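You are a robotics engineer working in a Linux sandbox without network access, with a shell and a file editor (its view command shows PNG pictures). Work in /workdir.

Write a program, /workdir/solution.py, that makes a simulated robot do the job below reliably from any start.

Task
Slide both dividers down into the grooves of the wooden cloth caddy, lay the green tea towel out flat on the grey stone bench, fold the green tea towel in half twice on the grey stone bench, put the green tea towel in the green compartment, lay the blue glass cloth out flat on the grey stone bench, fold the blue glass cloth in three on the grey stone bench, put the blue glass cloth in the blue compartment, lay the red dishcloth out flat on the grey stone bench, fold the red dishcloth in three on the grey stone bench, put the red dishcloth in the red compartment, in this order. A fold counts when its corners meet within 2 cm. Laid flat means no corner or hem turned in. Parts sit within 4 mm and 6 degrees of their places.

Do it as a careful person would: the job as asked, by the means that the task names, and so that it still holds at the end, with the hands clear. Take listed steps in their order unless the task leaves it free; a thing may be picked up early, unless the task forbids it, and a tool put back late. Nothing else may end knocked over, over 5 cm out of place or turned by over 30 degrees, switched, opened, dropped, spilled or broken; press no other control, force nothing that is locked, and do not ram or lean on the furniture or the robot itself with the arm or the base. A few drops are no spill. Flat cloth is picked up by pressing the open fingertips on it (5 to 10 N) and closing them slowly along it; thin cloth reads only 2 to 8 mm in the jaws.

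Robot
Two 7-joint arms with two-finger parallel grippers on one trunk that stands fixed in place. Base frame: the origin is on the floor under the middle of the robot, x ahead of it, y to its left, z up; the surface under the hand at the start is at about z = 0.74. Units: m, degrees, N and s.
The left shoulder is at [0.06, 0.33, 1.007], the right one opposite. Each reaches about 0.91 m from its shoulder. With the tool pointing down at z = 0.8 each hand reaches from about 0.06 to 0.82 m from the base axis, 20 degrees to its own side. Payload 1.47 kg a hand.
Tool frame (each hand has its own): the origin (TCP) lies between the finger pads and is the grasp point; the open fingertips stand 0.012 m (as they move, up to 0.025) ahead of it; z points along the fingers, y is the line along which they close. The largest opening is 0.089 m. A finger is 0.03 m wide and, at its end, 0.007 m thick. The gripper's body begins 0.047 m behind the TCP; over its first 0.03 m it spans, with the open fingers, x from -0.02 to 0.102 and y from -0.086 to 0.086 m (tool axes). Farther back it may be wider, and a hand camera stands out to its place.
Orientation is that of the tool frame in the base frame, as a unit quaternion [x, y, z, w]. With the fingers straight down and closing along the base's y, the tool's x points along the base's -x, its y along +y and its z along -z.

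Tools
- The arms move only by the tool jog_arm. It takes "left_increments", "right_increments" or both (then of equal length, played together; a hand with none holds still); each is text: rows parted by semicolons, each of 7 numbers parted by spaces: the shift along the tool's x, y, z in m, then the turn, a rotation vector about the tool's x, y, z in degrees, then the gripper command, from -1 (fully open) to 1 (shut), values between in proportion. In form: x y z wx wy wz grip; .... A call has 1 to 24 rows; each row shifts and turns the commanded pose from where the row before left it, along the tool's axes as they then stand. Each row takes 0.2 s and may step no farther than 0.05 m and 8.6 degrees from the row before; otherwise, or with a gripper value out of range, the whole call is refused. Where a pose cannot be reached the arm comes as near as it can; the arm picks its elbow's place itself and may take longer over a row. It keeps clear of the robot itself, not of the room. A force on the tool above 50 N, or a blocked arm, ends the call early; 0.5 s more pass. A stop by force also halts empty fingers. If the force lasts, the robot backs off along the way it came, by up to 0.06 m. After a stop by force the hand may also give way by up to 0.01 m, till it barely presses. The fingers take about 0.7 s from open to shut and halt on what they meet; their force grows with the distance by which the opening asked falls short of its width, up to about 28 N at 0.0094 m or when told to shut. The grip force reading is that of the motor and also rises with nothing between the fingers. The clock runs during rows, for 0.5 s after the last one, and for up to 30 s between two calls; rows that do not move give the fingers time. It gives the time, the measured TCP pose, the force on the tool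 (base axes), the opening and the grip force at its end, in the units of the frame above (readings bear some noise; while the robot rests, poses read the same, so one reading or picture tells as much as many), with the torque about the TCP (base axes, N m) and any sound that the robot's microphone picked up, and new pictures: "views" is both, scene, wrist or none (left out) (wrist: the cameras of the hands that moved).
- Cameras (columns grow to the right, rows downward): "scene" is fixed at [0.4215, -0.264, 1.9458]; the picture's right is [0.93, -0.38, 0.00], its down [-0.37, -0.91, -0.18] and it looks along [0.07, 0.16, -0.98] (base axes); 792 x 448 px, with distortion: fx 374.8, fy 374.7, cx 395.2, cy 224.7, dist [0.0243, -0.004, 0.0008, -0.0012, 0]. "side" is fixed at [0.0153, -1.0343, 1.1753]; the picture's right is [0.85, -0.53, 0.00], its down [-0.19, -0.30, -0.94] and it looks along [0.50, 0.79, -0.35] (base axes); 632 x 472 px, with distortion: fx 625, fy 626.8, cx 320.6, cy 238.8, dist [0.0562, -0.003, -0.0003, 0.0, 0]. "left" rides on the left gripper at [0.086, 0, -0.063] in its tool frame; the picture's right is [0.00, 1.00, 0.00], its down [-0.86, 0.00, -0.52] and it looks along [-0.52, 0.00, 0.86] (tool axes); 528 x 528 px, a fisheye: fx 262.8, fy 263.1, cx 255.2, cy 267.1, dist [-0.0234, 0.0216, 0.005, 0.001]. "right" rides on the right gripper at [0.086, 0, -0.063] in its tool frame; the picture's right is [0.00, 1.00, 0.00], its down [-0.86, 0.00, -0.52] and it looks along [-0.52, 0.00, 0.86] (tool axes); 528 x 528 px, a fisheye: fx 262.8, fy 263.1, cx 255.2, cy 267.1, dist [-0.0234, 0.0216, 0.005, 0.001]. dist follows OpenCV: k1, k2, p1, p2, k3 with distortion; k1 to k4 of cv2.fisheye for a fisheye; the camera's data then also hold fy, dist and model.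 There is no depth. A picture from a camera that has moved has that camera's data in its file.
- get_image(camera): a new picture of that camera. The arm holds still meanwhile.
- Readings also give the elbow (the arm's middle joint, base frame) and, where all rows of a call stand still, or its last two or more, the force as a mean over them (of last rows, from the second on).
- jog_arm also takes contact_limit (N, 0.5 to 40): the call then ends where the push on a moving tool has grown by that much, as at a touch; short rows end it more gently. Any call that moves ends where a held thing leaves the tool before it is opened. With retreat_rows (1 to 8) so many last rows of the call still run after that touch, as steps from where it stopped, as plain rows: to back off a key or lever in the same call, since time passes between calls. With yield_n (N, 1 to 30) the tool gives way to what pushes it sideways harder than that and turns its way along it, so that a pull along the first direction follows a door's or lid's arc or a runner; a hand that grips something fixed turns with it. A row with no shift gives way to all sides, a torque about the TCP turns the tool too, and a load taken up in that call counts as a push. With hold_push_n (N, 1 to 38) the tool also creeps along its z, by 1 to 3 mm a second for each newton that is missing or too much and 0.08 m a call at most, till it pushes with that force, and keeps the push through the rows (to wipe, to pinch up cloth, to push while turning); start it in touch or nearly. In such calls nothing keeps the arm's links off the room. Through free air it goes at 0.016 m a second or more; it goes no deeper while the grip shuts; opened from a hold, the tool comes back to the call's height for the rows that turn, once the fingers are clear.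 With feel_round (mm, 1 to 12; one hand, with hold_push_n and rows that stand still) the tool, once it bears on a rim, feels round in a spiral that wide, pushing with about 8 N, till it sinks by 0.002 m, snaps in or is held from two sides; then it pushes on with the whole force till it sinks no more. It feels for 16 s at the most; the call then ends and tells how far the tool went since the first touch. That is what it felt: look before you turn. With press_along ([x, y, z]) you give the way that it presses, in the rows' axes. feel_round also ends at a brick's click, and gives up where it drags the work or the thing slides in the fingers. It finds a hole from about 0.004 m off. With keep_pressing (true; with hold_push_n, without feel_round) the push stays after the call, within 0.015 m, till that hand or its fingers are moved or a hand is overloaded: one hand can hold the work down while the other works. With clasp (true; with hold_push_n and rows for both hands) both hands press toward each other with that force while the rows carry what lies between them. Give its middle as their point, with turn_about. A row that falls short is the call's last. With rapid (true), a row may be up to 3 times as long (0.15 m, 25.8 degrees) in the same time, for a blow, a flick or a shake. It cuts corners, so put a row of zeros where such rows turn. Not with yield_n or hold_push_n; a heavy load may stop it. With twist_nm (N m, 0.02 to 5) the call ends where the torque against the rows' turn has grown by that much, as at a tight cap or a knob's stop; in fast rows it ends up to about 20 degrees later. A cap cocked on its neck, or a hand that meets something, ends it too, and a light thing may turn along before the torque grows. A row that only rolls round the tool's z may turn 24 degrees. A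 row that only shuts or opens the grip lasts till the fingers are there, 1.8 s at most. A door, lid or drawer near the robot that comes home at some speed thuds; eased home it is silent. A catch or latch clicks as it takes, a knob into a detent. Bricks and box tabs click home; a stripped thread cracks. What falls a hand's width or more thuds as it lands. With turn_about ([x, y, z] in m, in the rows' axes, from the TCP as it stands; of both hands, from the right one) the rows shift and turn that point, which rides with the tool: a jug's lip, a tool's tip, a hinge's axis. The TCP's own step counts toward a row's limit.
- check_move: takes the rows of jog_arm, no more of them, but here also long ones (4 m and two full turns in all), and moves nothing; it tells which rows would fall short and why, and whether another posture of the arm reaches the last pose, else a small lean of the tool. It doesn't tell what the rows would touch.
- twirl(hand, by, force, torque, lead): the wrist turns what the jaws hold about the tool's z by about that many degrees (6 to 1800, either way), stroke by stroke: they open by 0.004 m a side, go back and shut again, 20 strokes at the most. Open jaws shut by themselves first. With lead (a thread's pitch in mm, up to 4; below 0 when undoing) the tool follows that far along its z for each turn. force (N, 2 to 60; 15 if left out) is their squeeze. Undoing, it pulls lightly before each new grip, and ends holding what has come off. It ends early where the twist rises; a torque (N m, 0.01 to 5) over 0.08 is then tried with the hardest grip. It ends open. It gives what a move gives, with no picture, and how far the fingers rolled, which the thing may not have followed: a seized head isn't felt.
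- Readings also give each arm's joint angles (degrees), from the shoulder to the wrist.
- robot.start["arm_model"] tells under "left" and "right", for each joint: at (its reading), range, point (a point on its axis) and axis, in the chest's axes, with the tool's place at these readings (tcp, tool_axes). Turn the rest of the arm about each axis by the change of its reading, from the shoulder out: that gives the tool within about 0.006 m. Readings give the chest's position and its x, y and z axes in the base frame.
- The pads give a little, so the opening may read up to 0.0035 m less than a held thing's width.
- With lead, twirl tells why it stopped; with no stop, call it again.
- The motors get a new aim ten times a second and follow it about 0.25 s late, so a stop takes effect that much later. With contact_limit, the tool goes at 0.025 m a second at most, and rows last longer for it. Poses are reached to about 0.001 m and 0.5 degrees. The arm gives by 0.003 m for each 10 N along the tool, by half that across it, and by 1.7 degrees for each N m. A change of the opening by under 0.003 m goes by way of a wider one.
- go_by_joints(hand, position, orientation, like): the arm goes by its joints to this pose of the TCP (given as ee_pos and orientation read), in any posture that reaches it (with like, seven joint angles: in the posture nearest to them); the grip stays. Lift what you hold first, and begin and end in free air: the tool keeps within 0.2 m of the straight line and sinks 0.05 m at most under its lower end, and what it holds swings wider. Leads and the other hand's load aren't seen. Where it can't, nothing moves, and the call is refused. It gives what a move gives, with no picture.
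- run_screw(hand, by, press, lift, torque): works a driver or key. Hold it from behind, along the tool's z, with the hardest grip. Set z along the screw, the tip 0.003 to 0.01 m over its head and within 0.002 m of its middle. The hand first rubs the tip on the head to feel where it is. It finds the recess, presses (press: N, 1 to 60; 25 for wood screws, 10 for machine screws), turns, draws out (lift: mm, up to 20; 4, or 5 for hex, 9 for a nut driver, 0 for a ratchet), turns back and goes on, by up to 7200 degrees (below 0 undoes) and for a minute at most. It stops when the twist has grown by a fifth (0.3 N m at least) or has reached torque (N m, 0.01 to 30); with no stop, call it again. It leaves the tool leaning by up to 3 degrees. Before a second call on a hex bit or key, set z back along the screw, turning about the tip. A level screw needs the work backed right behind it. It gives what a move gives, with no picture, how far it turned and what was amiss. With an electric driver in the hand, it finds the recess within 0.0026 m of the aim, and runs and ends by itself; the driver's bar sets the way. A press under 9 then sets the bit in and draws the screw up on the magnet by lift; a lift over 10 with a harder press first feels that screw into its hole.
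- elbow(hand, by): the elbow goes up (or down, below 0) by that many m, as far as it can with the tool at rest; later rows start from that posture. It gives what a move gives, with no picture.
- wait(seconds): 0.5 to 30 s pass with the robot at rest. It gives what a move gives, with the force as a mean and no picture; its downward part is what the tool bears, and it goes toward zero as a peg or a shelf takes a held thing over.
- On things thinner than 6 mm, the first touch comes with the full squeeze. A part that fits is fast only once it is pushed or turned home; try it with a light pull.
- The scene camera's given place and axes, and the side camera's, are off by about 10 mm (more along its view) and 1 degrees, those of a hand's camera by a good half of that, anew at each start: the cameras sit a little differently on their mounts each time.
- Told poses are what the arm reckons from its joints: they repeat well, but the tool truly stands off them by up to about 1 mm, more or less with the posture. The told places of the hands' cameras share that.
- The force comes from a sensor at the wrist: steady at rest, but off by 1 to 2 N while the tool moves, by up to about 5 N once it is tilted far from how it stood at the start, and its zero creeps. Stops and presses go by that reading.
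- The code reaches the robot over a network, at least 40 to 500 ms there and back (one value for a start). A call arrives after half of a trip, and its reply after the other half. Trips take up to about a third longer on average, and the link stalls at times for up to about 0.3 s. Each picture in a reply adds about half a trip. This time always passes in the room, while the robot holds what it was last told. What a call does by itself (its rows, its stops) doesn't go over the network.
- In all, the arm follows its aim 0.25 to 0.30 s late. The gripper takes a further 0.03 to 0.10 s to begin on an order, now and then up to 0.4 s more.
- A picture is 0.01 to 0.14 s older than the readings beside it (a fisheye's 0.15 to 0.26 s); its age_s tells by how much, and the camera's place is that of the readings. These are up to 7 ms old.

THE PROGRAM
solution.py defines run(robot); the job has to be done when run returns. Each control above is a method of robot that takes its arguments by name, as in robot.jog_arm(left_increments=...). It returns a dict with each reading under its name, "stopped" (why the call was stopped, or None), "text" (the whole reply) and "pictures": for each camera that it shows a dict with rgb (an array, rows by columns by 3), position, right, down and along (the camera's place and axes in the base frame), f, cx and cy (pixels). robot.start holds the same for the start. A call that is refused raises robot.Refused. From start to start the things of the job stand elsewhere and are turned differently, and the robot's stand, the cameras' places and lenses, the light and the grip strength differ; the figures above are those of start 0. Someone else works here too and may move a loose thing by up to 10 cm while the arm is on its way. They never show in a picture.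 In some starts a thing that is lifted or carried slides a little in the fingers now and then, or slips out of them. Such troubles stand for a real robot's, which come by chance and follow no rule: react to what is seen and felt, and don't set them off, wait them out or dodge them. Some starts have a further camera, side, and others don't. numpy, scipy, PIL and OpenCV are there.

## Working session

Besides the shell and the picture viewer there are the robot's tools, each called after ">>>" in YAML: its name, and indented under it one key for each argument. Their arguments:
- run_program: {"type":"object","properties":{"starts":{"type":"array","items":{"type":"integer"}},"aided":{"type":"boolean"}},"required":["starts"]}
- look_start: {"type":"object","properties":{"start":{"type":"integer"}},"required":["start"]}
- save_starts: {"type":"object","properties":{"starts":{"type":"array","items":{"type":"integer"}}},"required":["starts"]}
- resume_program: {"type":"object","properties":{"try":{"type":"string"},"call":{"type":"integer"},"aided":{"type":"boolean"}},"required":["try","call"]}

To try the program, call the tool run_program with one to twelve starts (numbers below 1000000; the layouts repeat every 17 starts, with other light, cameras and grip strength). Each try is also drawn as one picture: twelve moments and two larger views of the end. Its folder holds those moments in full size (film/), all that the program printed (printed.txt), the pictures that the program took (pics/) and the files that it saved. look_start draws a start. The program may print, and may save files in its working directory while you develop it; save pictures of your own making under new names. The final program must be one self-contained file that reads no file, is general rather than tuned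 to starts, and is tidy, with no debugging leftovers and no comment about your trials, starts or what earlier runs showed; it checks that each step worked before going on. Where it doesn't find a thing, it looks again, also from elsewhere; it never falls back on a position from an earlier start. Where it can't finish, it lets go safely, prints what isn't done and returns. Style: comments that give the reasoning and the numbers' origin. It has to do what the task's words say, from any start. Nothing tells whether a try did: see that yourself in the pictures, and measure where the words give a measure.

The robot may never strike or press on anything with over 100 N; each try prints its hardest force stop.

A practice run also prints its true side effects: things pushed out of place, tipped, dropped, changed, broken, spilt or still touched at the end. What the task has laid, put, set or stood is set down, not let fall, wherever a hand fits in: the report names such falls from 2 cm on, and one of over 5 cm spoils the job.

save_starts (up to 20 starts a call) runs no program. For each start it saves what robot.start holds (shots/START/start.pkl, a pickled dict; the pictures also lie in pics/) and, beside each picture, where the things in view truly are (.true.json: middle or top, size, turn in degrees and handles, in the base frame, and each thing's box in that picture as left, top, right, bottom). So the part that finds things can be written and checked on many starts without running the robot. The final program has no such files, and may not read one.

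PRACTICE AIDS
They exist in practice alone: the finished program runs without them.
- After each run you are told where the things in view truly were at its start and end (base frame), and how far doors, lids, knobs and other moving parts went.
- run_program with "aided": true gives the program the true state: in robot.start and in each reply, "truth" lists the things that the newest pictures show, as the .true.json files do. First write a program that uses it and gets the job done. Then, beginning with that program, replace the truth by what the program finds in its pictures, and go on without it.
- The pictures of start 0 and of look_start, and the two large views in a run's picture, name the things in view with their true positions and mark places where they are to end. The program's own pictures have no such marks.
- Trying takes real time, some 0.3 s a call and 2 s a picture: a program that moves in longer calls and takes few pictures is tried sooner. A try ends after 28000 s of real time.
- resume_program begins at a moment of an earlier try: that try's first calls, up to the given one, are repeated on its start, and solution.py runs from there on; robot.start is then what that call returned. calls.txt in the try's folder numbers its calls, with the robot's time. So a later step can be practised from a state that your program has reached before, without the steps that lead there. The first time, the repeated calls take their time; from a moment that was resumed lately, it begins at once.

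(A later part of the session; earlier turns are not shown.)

```bash
cd /workdir/dev; wc -l src/*.py; ls /workdir/runs | tail -14
```

```text
   340 src/a_motion.py
    90 src/b_vision.py
   260 src/c_caddy.py
   168 src/d_outline.py
   131 src/e_work.py
   225 src/f_dividers.py
   323 src/g_hands.py
   321 src/h_cloth.py
   229 src/i_fold.py
    64 src/j_job.py
  2151 total
043_start129
043_start130
044_start131
044_start132
044_start133
044_start134
044_start135
044_start136
044_start137
044_start138
044_start139
044_start140
044_start141
044_start142
```

```bash
cd /workdir/dev; cat src/f_dividers.py
```

```text
# ---------------------------------------------------------------- setting the dividers

class Dividers:
    """Moves the dividers from their tray into the grooves, with the right hand."""

    GRIP = DIVIDER_HEIGHT - 0.006  # the TCP over the divider's foot; the pads then cover 31 of its 45 mm
    OPENING = 0.03  # the neighbour in the tray stands 44 mm away

    def __init__(self, work):
        self.work = work
        self.spare = Frame(work.front + 0.22, -0.86, 0)  # free bench, on which one is stood to be gripped anew
        self.tried = []  # the spots at which a fallen one has been reached for

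    def set_next(self):
        w = self.work
        groove = next(v for v in GROOVES if v not in w.seated)
        try:
            self.take(*self.find())
            self.insert(groove)
        except Trouble as trouble:  #DEV
            DEV.log("TROUBLE", trouble); w.holds("right") and self.stand_aside()  #DEV
        except Trouble:
            if w.holds("right"):
                self.stand_aside()
        self.inspect()

    def set_both(self):
        for _ in range(6):
            if len(self.work.seated) == len(GROOVES):
                return
            self.set_next()
        raise Trouble("a divider would not go into its grooves")

    def yaw_for(self, frame):
        w = self.work
        return min(w.yaws("right", frame.centre, frame.yaw), key=lambda y: abs(y + 20 - w.middle_yaw("right", frame.centre)))

    def find_tray(self):
        w = self.work
        tray = w.tray
        for _ in range(6):
            if tray is None:
                w.swing("right", Pose([0.45, -0.55, 1.08], 160))
                tray = spot_tray(w.look("right"), w.caddy) or spot_tray(w.look("scene"), w.caddy)
                continue
            w.swing("right", w.viewpoint("right", tray.centre, 0.27, self.yaw_for(tray)))
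            view = w.look("right")
            tray, aimed = spot_tray(view, w.caddy, tray), tray
            if tray and tray.apart(aimed, 180) < 0.03:
                w.tray = tray
                return view
        raise Trouble("the tray with the dividers was not found")

    def find(self):
        """The next divider, standing upright, and the height of its top. One that has gone astray comes first."""
        w = self.work
        view = self.find_tray()
        slots = [Frame(*w.tray.to_base([0, v]), w.tray.yaw) for v in (-0.022, 0.022)]
        found = [d for d in (fit_divider(view, slot, DIVIDER_TOP) for slot in slots) if d]
        if len(found) + len(w.seated) < len(GROOVES):
            upright = found + [Frame(*w.caddy.to_base([0, v]), w.caddy.yaw) for v in w.seated]
            stray = self.standing_aside() or self.retrieve(upright)
            if stray:
                return stray, BENCH_Z + DIVIDER_HEIGHT
        if not found:
            raise Trouble("no divider was found")
        return min(found, key=lambda d: norm(d.centre - w.caddy.centre)), DIVIDER_TOP

    def standing_aside(self):
        w = self.work
        w.go("right", w.viewpoint("right", self.spare.centre, 0.25, self.yaw_for(self.spare)))
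        return fit_divider(w.look("right"), self.spare, BENCH_Z + DIVIDER_HEIGHT)

    def take(self, divider, top):
        w = self.work
        yaw = self.yaw_for(divider)
        w.go("right", w.viewpoint("right", divider.centre, 0.25, yaw))
        divider = fit_divider(w.look("right"), divider, top)
        if divider is None:
            raise Trouble("the divider has been moved")
        grip = Pose(at(divider.centre, top - DIVIDER_HEIGHT + self.GRIP), yaw + wrap(divider.yaw - yaw, 180), gap=self.OPENING)
        w.go("right", grip.shifted(UP * 0.04))
        if w.go("right", grip, contact_limit=4):
            w.go("right", grip.shifted(UP * 0.1))
            raise Trouble("the fingers met something on their way round the divider")
        w.set_gap({"right": 0.0})
        w.go("right", Pose(at(grip.p, CADDY_RIM + self.GRIP + 0.014), grip.yaw), speed=0.08)
        w.check_hold(["right"])

    def insert(self, groove):
        """The grooves are 1.5 mm wider than the divider. Its foot feels for them in growing circles."""
        w = self.work
        mouth = CADDY_RIM + self.GRIP
        for _ in range(4):
            caddy = w.caddy
            place = Frame(*caddy.to_base([0, groove]), caddy.yaw)
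            yaw = min(w.yaws("right", place.centre, place.yaw), key=lambda y: abs(y - w.pose("right").yaw))
            DEV.fumble(w, Pose(at(place.centre, mouth + 0.014), yaw))  #DEV
            w.go("right", Pose(at(place.centre, mouth + 0.014), yaw), speed=0.15)
            w.check_hold(["right"])
            w.see_caddy(w.picture("right"))
            if w.caddy.apart(caddy) < 0.005:
                break
        place = Frame(*w.caddy.to_base([0, groove]), w.caddy.yaw)
        aim = Pose(at(place.centre, mouth + 0.002), yaw + wrap(place.yaw - yaw, 180))
        if w.go("right", aim, contact_limit=5):
            raise Trouble("the divider has slid in the fingers")
        w.go("right", aim)
        for radius in (0, 0.0015, 0.0025, 0.0035, 0.0045, 0.0045, 0.0045):
            z = w.pose("right").p[2]
            ring = [aim.but(p=at(place.to_base(radius * heading(a)), z)) for a in range(0, 361, 45)]
            w.go("right", *ring[:9 if radius else 3], aim.but(p=at(place.centre, z)), hold_push_n=2)
            # An end that still rides on a rib tilts the hand with 0.3 N m.
            depth, tilting = mouth - w.pose("right").p[2], abs(np.dot(w.read["right_wrist_torque"][:2], place.v))
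            DEV.log("depth", radius, round(depth, 4), "off", place.to_own(w.pose("right").p), "tilt torque", round(tilting, 2))  #DEV
            if depth > (0.012 if tilting < 0.1 else 0.024):
                break
        else:
            raise Trouble("the divider does not enter its grooves")
        w.go("right", w.pose("right").but(p=at(w.pose("right").p, mouth - DIVIDER_HEIGHT - 0.008)), contact_limit=6)
        DEV.log("depth end", mouth - w.pose("right").p[2])  #DEV
        if w.pose("right").p[2] > mouth - DIVIDER_HEIGHT + 0.011:  # it may have slid that far in the fingers
            raise Trouble("the divider is stuck")
        w.set_gap({"right": self.OPENING})

    def stand_aside(self, station=0.0):
        """Press the divider on the bench, which levels it, and let go. station: the TCP along it, from its middle."""
        w = self.work
        w.rise("right", CADDY_RIM + 0.1)
        over = Pose(at(self.spare.to_base([-station, 0]), CADDY_RIM + 0.1), 180)
        w.go("right", over, over.but(p=at(over.p, BENCH_Z + 0.08)), speed=0.15)
        w.go("right", over.but(p=at(over.p, BENCH_Z + 0.02)), contact_limit=8)
        w.set_gap({"right": min(w.gap("right") + 0.02, FULL_GAP)})
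        w.rise("right", CADDY_RIM + 0.07)

    def retrieve(self, upright):
        """Look for a divider that has fallen, and stand it on the bench."""
        w = self.work
        bounds = (w.front - 0.02, -1.1), (w.back, w.lane_right() + 0.08)
        spots = (w.caddy.centre + w.tray.centre) / 2, w.caddy.centre, self.spare.centre + [0, 0.1]
        ends = next((e for e in (spot_board(w.look_right(xy, 0.36), *bounds, upright) for xy in spots) if e is not None), None)
        if ends is None:
            return None
        frame, views = Frame(*ends.mean(axis=0)[:2], bearing(ends[1] - ends[0])), []
        for side in (-0.06, 0.06):
            w.swing("right", w.viewpoint("right", frame.to_base([0, side]), 0.28, self.yaw_for(frame)))
            views.append(w.look("right"))
        ends = [spot_board(view, frame.centre - 0.25, frame.centre + 0.25, upright) for view in views]
        if any(pair is None for pair in ends):
            return None
        middle, axis = locate_board(views, ends)
        DEV.log("BOARD", middle, axis, [t.get("centre") or t.get("middle") for t in DEV.truth.get("caddy divider", [])])  #DEV
        if not BENCH_Z - 0.01 < middle[2] < CADDY_RIM + 0.06:
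            return None
        yaw = self.yaw_for(Frame(*middle[:2], bearing(axis)))
        axis = axis * np.sign(axis[:2] @ heading(yaw))
        if middle[2] < BENCH_Z + 0.015 and w.from_caddy(middle[None])[0] < 0.042:
            # It lies flat beside the caddy's wall, with no room for a finger between them.
            away = heading(yaw + 90) * np.sign(heading(yaw + 90) @ (middle[:2] - w.caddy.centre))
            w.slide([{"right": Hold(middle[:2] + 0.01 * away, yaw + 90, 0.06, 0)}], middle[:2], middle[:2] + 0.03 * away)
            raise Trouble("the divider had to be drawn clear")

        def room(station):
            spot = middle + station * axis
            free = w.free_floor(spot[:2] + np.outer([-0.038, 0.038], heading(yaw + 90)), spot[2]).min()
            return min(free, 0.02) - 0.1 * abs(station) - 0.03 * sum(norm(spot - other) < 0.03 for other in self.tried)

        station = max(np.linspace(-0.05, 0.05, 11), key=room)
        tip = middle + station * axis
        self.tried.append(tip)
        grip = tip_pose(at(tip, max(tip[2] - 0.02, BENCH_Z)), yaw, np.degrees(np.arcsin(axis[2])) * heading(yaw)).but(gap=0.068)
        w.go("right", grip.shifted(UP * 0.07))
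        if w.go("right", grip, contact_limit=4):
            w.go("right", w.pose("right").shifted(UP * 0.004))  # the fingers grow that much longer as they close
        w.set_gap({"right": 0.0})
        w.go("right", w.pose("right").shifted(UP * 0.13), speed=0.08)
        DEV.log("BOARD gap", w.gap("right"), station)  #DEV
        w.check_hold(["right"])
        self.stand_aside(self.turn_upright(station) if w.gap("right") > DIVIDER_HEIGHT - 0.004 else station)
        return self.standing_aside()

    def turn_upright(self, station):
        """The right hand holds a divider flat, by its edges. The left takes it over by its faces, with both
        hands tilted 45 degrees toward each other, and hands it back upright. Gives the new station."""
        w = self.work
        middle = np.array([0.44, -0.06, BENCH_Z + 0.16])

        def hold(along, yaw, tilt, depth, gap):
            tip = middle + at(along * heading(yaw), 0) + depth * tool_axes(yaw, (0, tilt))[:, 2]
            return tip_pose(tip, yaw, (0, tilt)).but(gap=gap)

        w.swing("right", hold(station, 180, 45, 0.015, 0.0))
        w.travel({"left": Pose([0.48, 0.2, 1.0], 200, gap=0.05)})
        w.swing("left", hold(-0.12, 180, -45, -0.06, 0.05))
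        w.go("left", hold(-0.12, 180, -45, 0.008, 0.05), contact_limit=5)
        w.set_gap({"left": 0.0})
        DEV.log("BOARD left", w.gap("left"), w.force("left")); DEV.snap("left", "over")  #DEV
        if w.holds("left"):
            w.set_gap({"right": 0.075})
            w.go("right", hold(station, 180, 45, -0.07, 0.075), hold(-0.14, 90, 10, -0.07, 0.05))
            w.go("left", hold(-0.12, 270, 0, 0.008, 0.0))
            station = -0.04
            w.go("right", hold(station, 90, 0, -0.04, 0.05), hold(station, 90, 0, 0.008, 0.05))
            w.set_gap({"right": 0.0})
            DEV.log("BOARD right", w.gap("right"), w.force("right"))  #DEV
        w.set_gap({"left": 0.05})
        w.go("left", w.pose("left").shifted(-0.07 * w.pose("left").axes[:, 2] + [0, 0.03, 0]))
        w.swing("left", Pose([0.48, 0.3, 1.03], 260))
        return station

    def inspect(self):
        """See from above which grooves hold a divider that is level with the rim."""
        w = self.work
        w.rise("right", CADDY_RIM + 0.07)
        yaw = min(w.yaws("right", w.caddy.centre, w.caddy.yaw), key=lambda y: abs(y - w.pose("right").yaw))
        w.go("right", w.viewpoint("right", w.caddy.to_base([0, np.mean(GROOVES)]), 0.26, yaw))
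        picture = w.picture("right")
        w.see_caddy(picture)
        w.seated = []
        for groove in GROOVES:
            place = Frame(*w.caddy.to_base([0, groove]), w.caddy.yaw)
            divider = fit_divider(View(picture, w.mount["right"]), place, CADDY_RIM)
            DEV.log("seated?", divider and (place.to_own(divider.centre), round(wrap(divider.yaw - place.yaw, 180), 2)))  #DEV
            if divider and (np.abs(place.to_own(divider.centre)) < [0.005, 0.003]).all() and abs(wrap(divider.yaw - place.yaw, 180)) < 1.2:
                w.seated.append(groove)
```

```bash
cd /workdir/dev; cat src/h_cloth.py
```

```text
# ---------------------------------------------------------------- laying a cloth flat

TIME_LIMIT = 9000  # s on the robot's clock; five times what the job takes when little has to be done over


class Lost(Trouble):
    """The cloth is not in the lane."""


class Cloth:
    def __init__(self, work, colour, parking_y):
        self.work, self.colour = work, colour
        self.long, self.short = CLOTH_SIZE[colour]
        self.diagonal = float(np.hypot(self.long, self.short))
        self.place = None  # where it is in the lane
        self.parking_y = parking_y
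        self.held = []  # where the hands last let go of it

    def shows_in_lane(self, view):
        outline = find_cloth(view, self.colour, self.work)
        if outline is None or outline.centre[1] < self.work.lane_right() - 0.03:
            return None
        self.place = (outline.rim.min(axis=0) + outline.rim.max(axis=0)) / 2
        return outline

    def see(self):
        w = self.work
        if w.read["time_s"] > TIME_LIMIT:
            raise TimeoutError("it takes too long")
        for height in (0.31, 0.33, 0.36, 0.4):
            outline = self.shows_in_lane(w.look_down(self.place, height))
            if outline and (outline.whole or height == 0.4):
                return outline
            if not outline and not any(self.shows_in_lane(view) for view in w.lane_views()):
                break
        raise Lost("the cloth was not found")

    def work_place(self, width):
        """Where the middle of something this wide is best put for both hands to work on it."""
        return np.array([max(self.work.front + 0.26, 0.51), self.work.lane_middle(width)])

    def was_held(self, xy):
        return any(norm(xy - spot) < 0.06 for spot in self.held)

    def lay_flat(self):
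        """Hanging and trailing opens the heap, but the cloth remembers its creases, and small flaps
        stay turned in. Those on top are swept out; those beneath come on top when it is turned over."""
        best, stalls, turned_over = 0.0, 0, False
        for cycle in range(24):
            try:
                outline = self.see()
                spread = Spread(outline)
                DEV.state(self, outline, spread)  #DEV
                if spread.opened:
                    outline, spread = self.sweep_out(outline, spread)
                # One that is flat from the outset could not be folded where it lay.
                if spread.flat and cycle > 0:
                    return outline
                stalls, best = (0, spread.fill) if spread.fill > best + 0.03 else (stalls + 1, best)
                turned_over = not turned_over and (stalls == 3 or spread.fill > (0.88 if stalls else 0.93))
                # The ends of a crease look like corners, but hanging by them leaves the cloth doubled.
                shun = 1.0 if spread.fill < 0.62 and (stalls or cycle == 0) else 0.2
                if stalls > 4 or not self.lay_by_two(outline, turned_over and not spread.flat, shun):
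                    self.lay_by_one(outline.tips)
                    best = 0.0
            except Lost:
                raise
            except Trouble as trouble:
                DEV.log("TROUBLE", trouble)  #DEV
                self.work.put_down()
                turned_over = False
        raise Trouble("it would not lie flat")

    def sweep_out(self, outline, spread):
        """Sweep toward the corners of the hems that are too short, for as long as that helps."""
        def merit():
            return spread.fill - np.maximum(spread.short, 0).sum() - spread.blunt.sum()

        best, in_vain = merit(), []
        for _ in range(10):
            options = []
            for i in range(4):
                for j, direction in (((i + 1) % 4, unit(spread.hems[i])), (i, -unit(spread.hems[i]))):
                    lack = (spread.corners[j] - spread.shown[j]) @ direction
                    need = max(spread.short[i], 1.5 * spread.blunt[j])
                    alike = [norm(xy - spread.shown[j]) < 0.1 for xy, way in in_vain if way @ direction > 0.7]
                    other = (2 * i + 1 - j) % 4
                    # A crease across the hem's other corner explains why it is short.
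                    blameless = spread.angles[other] > 115 and spread.angles[j] < 100 and spread.short[i - 2] < 0.012 and spread.blunt[j] < 0.006
                    if need > 0.009 and not any(alike) and (self.was_held(spread.shown[j]) or not blameless):
                        rank = need * (1 + self.was_held(spread.shown[j])) + 0.5 * lack + 2 * spread.blunt[j]
                        options.append((rank / (1 + 2 * len(alike)), j, other, direction, min(max(need, lack), 0.09)))
            if spread.flat or not spread.opened or not options or len(in_vain) == 3:
                break
            _, j, other, direction, depth = max(options, key=lambda option: option[0])
            in_vain.append((spread.shown[j], direction))
            if self.sweep(outline, spread.shown[j], spread.shown[other], direction, depth):
                outline = self.see()
                spread = Spread(outline)
                DEV.state(self, outline, spread)  #DEV
            if merit() > best + 0.012:
                best, in_vain = merit(), []
        return outline, spread

    def sweep(self, outline, corner, far_corner, direction, depth):
        """One hand holds the far end of a hem down, while the other grazes along it and off its corner.
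        That unrolls a flap and drives out ridges. Across the weave the cloth would only be pulled askew."""
        w = self.work
        inward = across(direction) * np.sign(across(direction) @ (outline.centre - corner))
        start = outline.nearest(corner - (depth + 0.03) * direction - 0.03 * inward) + 0.018 * inward
        way = ((corner - start) @ direction + depth + 0.006) * direction
        end = np.clip(start + way, [0.29, w.lane_right() + 0.035], [w.back - 0.055, w.left_wall - 0.065])
        shift = end - start - way
        if norm(shift) > 0.012:
            spot = outline.centre + 0.06 * unit(shift)
            w.slide(either_hand(Hold(spot, bearing(shift), 0.08, 90)), spot, spot + shift)
            start, far_corner, self.place = start + shift, far_corner + shift, self.place + shift
        anchor = far_corner + 0.04 * direction + 0.025 * inward
        for spot in (anchor, (2 * anchor + start) / 3 + 0.04 * inward, anchor + 0.1 * inward):
            holds = Hold(start, bearing(direction) + 90, 0.012, 45, way=end - start), Hold(spot, bearing(direction), 0.025, 90)
            plans = [(*plan, hand) for hand in HANDS for plan in [w.pair_plan(dict(zip((hand, OTHER[hand]), holds)))] if plan]
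            if plans:
                break
        else:
            DEV.log("SWEEP none", start, end)  #DEV
            return False
        _, poses, hand = min(plans, key=lambda plan: plan[0])
        w.touch_down(poses, 5, rows=8)
        grazing = w.pose(hand).shifted(UP * 0.002)
        w.go(hand, grazing)
        first = w.force(hand)  #DEV
        stop = w.go(hand, grazing.shifted(at(end - start, 0)), contact_limit=8)
        DEV.log("SWEEP", hand[0], mm(depth), DEV.picks, "pitch", round(poses[hand].lean @ direction), "F", first[2], "anchor", w.force(OTHER[hand]), stop); DEV.picks = {}; DEV.arrow = (start, end)  #DEV
        w.back_off(HANDS)
        return True

    def take_tip(self, hand, tips):
        """Pinch the likeliest corner that this hand reaches; gives the corner's bearing less the hand's yaw."""
        w = self.work
        options = [(0.12 * cost - tip.trust, pose, tip) for tip in tips
                   if tip.xy[0] > w.front + 0.012 and corner_hold(tip).xy[0] > w.front + 0.025
                   for cost, pose in w.pinch_poses(hand, corner_hold(tip, 45))[:1]]
        if not options:
            return None
        _, pose, tip = min(options, key=lambda option: option[0])
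        DEV.log("ONE", hand, tip.xy, round(tip.trust, 2))  #DEV
        w.travel({OTHER[hand]: w.aside(OTHER[hand], tip.xy)})
        w.pinch({hand: pose})
        return tip.outward - pose.yaw

    def lay_by_one(self, tips):
        """Hung from any point and drawn across the lane, a cloth trails one of its own corners."""
        w = self.work
        offset = self.take_tip("left", tips)
        if offset is None:
            raise Trouble("no edge of the cloth is within reach")
        length, y = self.diagonal - 0.045, w.lane_middle(0.2)
        start = np.array([w.front + 0.09, y])
        end = np.array([w.back - 0.08, min(y + 0.7 * length, w.left_wall - 0.13)])
        end = start + unit(end - start) * min(norm(end - start), length + 0.12)
        here = w.pose("left")
        yaw = min(w.yaws("left", (start + end) / 2, bearing(end - start) - offset + 180, 360, -6), key=lambda y: abs(y - here.yaw))
        w.carry({"left": aloft(here.tip[:2] + 0.15 * (start - here.tip[:2]), 0.6 * length, here.yaw + 0.4 * (yaw - here.yaw))},
                {"left": aloft(start, length + 0.04, yaw)})
        w.check_hold(["left"])
        self.place = (start + end) / 2
        w.trail(lambda xy, height: {"left": aloft(xy, height, yaw)}, length, start, end)
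        self.held = []
        w.let_go(["left"])

    def lay_by_two(self, outline, turn_over, shun):
        """Hang the cloth between both hands, draw it taut and lay it down. Tells whether two tips lent themselves to it."""
        w = self.work
        tips = [t for t in outline.tips if t.xy[0] > w.front + 0.008 and corner_hold(t).xy[0] > w.front + 0.022]
        pairs = []
        for left in tips:
            for right in tips:
                line = left.xy - right.xy
                if 0.11 < norm(line) < self.diagonal - 0.05 and abs(wrap(bearing(line) - 90)) < 115:
                    behind = np.mean((outline.inside - right.xy) @ across(unit(line)) < 0)
                    # Best are two open corners with a whole hem between them, and all the cloth on one
                    # side of it. What was held last time cannot have fallen open, so it is left to hang now.
                    hem = max(np.exp(-((norm(line) - side) / 0.025) ** 2) for side in (self.long, self.short))
                    merit = (sum(t.trust + 0.6 * t.clean - shun * self.was_held(t.xy) for t in (left, right))
                             + 0.5 * hem * min(left.clean, right.clean) + 0.5 * norm(line) / self.long
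                             - 2 * min(behind, 1 - behind) + 0.1 * behind)
                    pairs.append((merit, {"left": left, "right": right}, 1.0 if behind > 0.5 else -1.0))
        plans = []
        for merit, pair, body in sorted(pairs, key=lambda p: -p[0])[:8]:
            turn = wrap(90 - bearing(pair["left"].xy - pair["right"].xy))
            # In the air each corner shall point as it will on the bench.
            turns = {h: turn + np.clip(wrap(bearing([-body, SIDE[h]]) - pair[h].outward - turn), -50, 50) for h in HANDS}
            plan = w.pair_plan({h: corner_hold(pair[h], way=-0.018 * SIDE[h] * heading(90 - turn)) for h in HANDS}, lambda h, pose: max(
                abs(pose.yaw + turns[h] - w.middle_yaw(h, [0.45, w.lane_middle(self.long) + SIDE[h] * self.long / 2])) - 140, 0) / 12)
            if plan:
                plans.append((merit - 0.05 * plan[0], plan[1], turns, turn, body, pair))
        if not plans or max(p[0] for p in plans) < 0.9:
            return False
        merit, poses, turns, turn, body, pair = max(plans, key=lambda p: p[0])
        DEV.log("TWO", round(merit, 2), [(t.xy, round(t.trust, 2), round(t.clean, 2)) for t in pair.values()], "turn", round(turn), "body", body, "over", turn_over)  #DEV
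        self.held = [t.xy for t in pair.values()]
        w.pinch(poses, {h: -SIDE[h] * heading(90 - turn) for h in HANDS})
        held = np.array([w.pose(h).tip[:2] for h in HANDS])
        span = norm(held[0] - held[1]) - 0.004

        def both(centre, height, part=1.0):
            half = heading(90 - turn * (1 - part)) * span / 2
            return {h: aloft(centre + SIDE[h] * half, height, poses[h].yaw + part * turns[h]) for h in HANDS}

        def run(length):
            near = np.clip(w.back - 0.23 - length, w.front + 0.06, max(w.front + 0.06, 0.34))
            ends = np.array([[min(near + length + 0.16, w.back - 0.07), 0], [near, 0]]) + [0, w.lane_middle(self.long)]
            return ends if (body > 0) != turn_over else ends[::-1]

        # A corner leaves the jaws level, so the cloth hangs 45 mm less than it is long.
        length = self.short - 0.045
        origin, start = held.mean(axis=0), run(length)[0]
        w.carry(*(both(origin + part * (start - origin), (length + 0.045) * min(1, 0.25 + 1.2 * part), part)
                  for part in np.linspace(0.1, 1, 6)))
        w.check_hold(HANDS)
        span = max(self.long + 0.01, span + 0.02)
        w.carry(both(start, length + 0.045), contact_limit=3)
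        span = norm(w.pose("left").tip - w.pose("right").tip) - 0.008
        DEV.log("SPAN", round(span + 0.008, 3))  #DEV
        if span < self.long - 0.09 or min(t.trust for t in pair.values()) < 0.5:
            length = self.long - 0.03
        start, end = run(length)
        w.carry(both(start, length + 0.045))
        self.place = (start + 2 * end) / 3
        w.trail(both, length, start, end)
        self.held = [w.pose(h).tip[:2] for h in HANDS]
        w.let_go(HANDS) if turn_over else w.smooth_off(HANDS, {h: (0, -SIDE[h]) for h in HANDS})
        return True

    def unhook(self, other):
        """Part two cloths that cling together, by drawing on either side of where they meet."""
        view = self.work.look_down((self.place + other.place) / 2, 0.36)
        outlines = [cloth.shows_in_lane(view) for cloth in (self, other)]
        if not all(outlines):
            return
        joint = outlines[0].nearest(outlines[1].nearest(outlines[0].centre))
        for reaches in itertools.product((0.07, 0.12, 0.03), repeat=2):
            spots = [joint + reach * unit(o.centre - joint) for o, reach in zip(outlines, reaches)]
            spots = [o.inside[np.linalg.norm(o.inside - spot, axis=1).argsort()[:30]].mean(axis=0) for o, spot in zip(outlines, spots)]
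            if self.work.draw_apart(spots, 0.1, 24):
                DEV.log("UNHOOK", joint, spots)  #DEV
                return

    def park(self):
        """Clear the lane: put the cloth on the free bench beyond the tray, with one corner trailing."""
        for _ in range(4):
            tips = self.see().tips
            if self.take_tip("right", tips) is not None:
                return self.ferry(*(np.array([self.work.front + x, self.parking_y]) for x in (0.27, 0.12)), 150)
            self.lay_by_one(tips)
        raise Trouble("the right hand does not reach it")

    def fetch(self):
        """Bring the cloth into the lane from where it waits, or from wherever it has fallen."""
        w = self.work
        for spot in ([w.front + 0.2, self.parking_y], w.caddy.centre, *([w.front + 0.25, y] for y in (-0.6, -0.85, -1.05))):
            outline = find_cloth(w.look_right(np.array(spot)), self.colour, w, anywhere=True)
            if outline and norm(outline.centre - spot) > 0.09:
                outline = find_cloth(w.look_right(outline.centre), self.colour, w, anywhere=True)
            if outline:
                tips = [t for t in outline.tips if w.free_floor(t.xy[None])[0] > 0.045 and w.from_caddy(at(t.xy, 0)[None])[0] > 0]
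                if self.take_tip("right", tips) is None:
                    self.take_anywhere(outline.inside)
                break
        else:
            self.take_anywhere(w.caddy.to_base(self.in_compartment()[0]))
        self.ferry(np.array([w.front + 0.38, w.lane_right() + 0.15]), np.array([w.front + 0.1, w.lane_right() + 0.31]), 200)
        self.held = []

    def take_anywhere(self, points):
        """Pinch a cloth that lies on or in something: at one of its points, with a free floor beneath."""
        w = self.work
        if len(points) < 50:
            raise Trouble("the cloth is nowhere on the bench")
        merit = np.minimum(w.free_floor(points), 0.045) - 0.1 * np.linalg.norm(points - points.mean(axis=0), axis=1)
        for spot in points[np.argsort(-merit)[:400:20]]:
            floor = BENCH_Z if w.from_caddy(at(spot, 0)[None])[0] > 0 else CADDY_FLOOR
            for _, pose in w.pinch_poses("right", Hold(spot, w.caddy.yaw + 90, 0.04, 45, floor))[:1]:
                DEV.log("ONE anywhere", spot)  #DEV
                return w.pinch({"right": pose})
        raise Trouble("the cloth lies out of reach")

    def in_compartment(self):
        """The cloth's white lines over the floor of its own colour, as points in the caddy's axes, and their waviness."""
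        w = self.work
        middle, width = COMPARTMENTS[self.colour]
        for _ in range(3):
            before = w.caddy
            view = w.look_right(before.to_base([0, middle]), 0.27)
            w.see_caddy(view.picture)
            if w.caddy.apart(before) < 0.02:
                break
        grid = Grid((-0.14, middle - width / 2 + 0.004), (0.14, middle + width / 2 - 0.004), 0, 0.001)
        rgb = view.sample(at(w.caddy.to_base(grid.xy), CADDY_FLOOR + 0.005))
        weakest = rgb.min(axis=-1)
        white = (weakest > 1.6 * np.percentile(weakest, 40) + 8) & (woodiness(rgb) < 0.12)
        lines = grid.xy[::2, ::2][white[::2, ::2]]
        if len(lines) < 300:
            return lines, 0.0
        low, high = np.percentile(lines, [1, 99], axis=0)
        return lines, waviness(tint(cv2.GaussianBlur(rgb, (0, 0), 1.0), self.colour), ((grid.xy > low) & (grid.xy < high)).all(axis=-1))

    def ferry(self, start, end, yaw):
        """Take the cloth that the right hand has pinched over the caddy, and trail it from start to end."""
        w = self.work
        here, length = w.pose("right"), self.diagonal - 0.045
        # Straight up first, so that it drags no neighbour along.
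        lifted = here.tip[:2] + 0.05 * unit(w.shoulder["right"][:2] - here.tip[:2])
        lifted[0] = max(lifted[0], w.front + 0.12)
        w.carry({"right": aloft(lifted, length + 0.02, (here.yaw + yaw) / 2)})
        w.check_hold(["right"])
        w.carry(*({"right": aloft(xy, length + 0.09, yaw)} for xy in (lifted + 0.1 * (start - lifted), start)))
        self.place = (start + end) / 2
        w.trail(lambda xy, height: {"right": aloft(xy, height, yaw)}, length, start, end)
        w.let_go(["right"])
        w.rise("right", 0.95)
```

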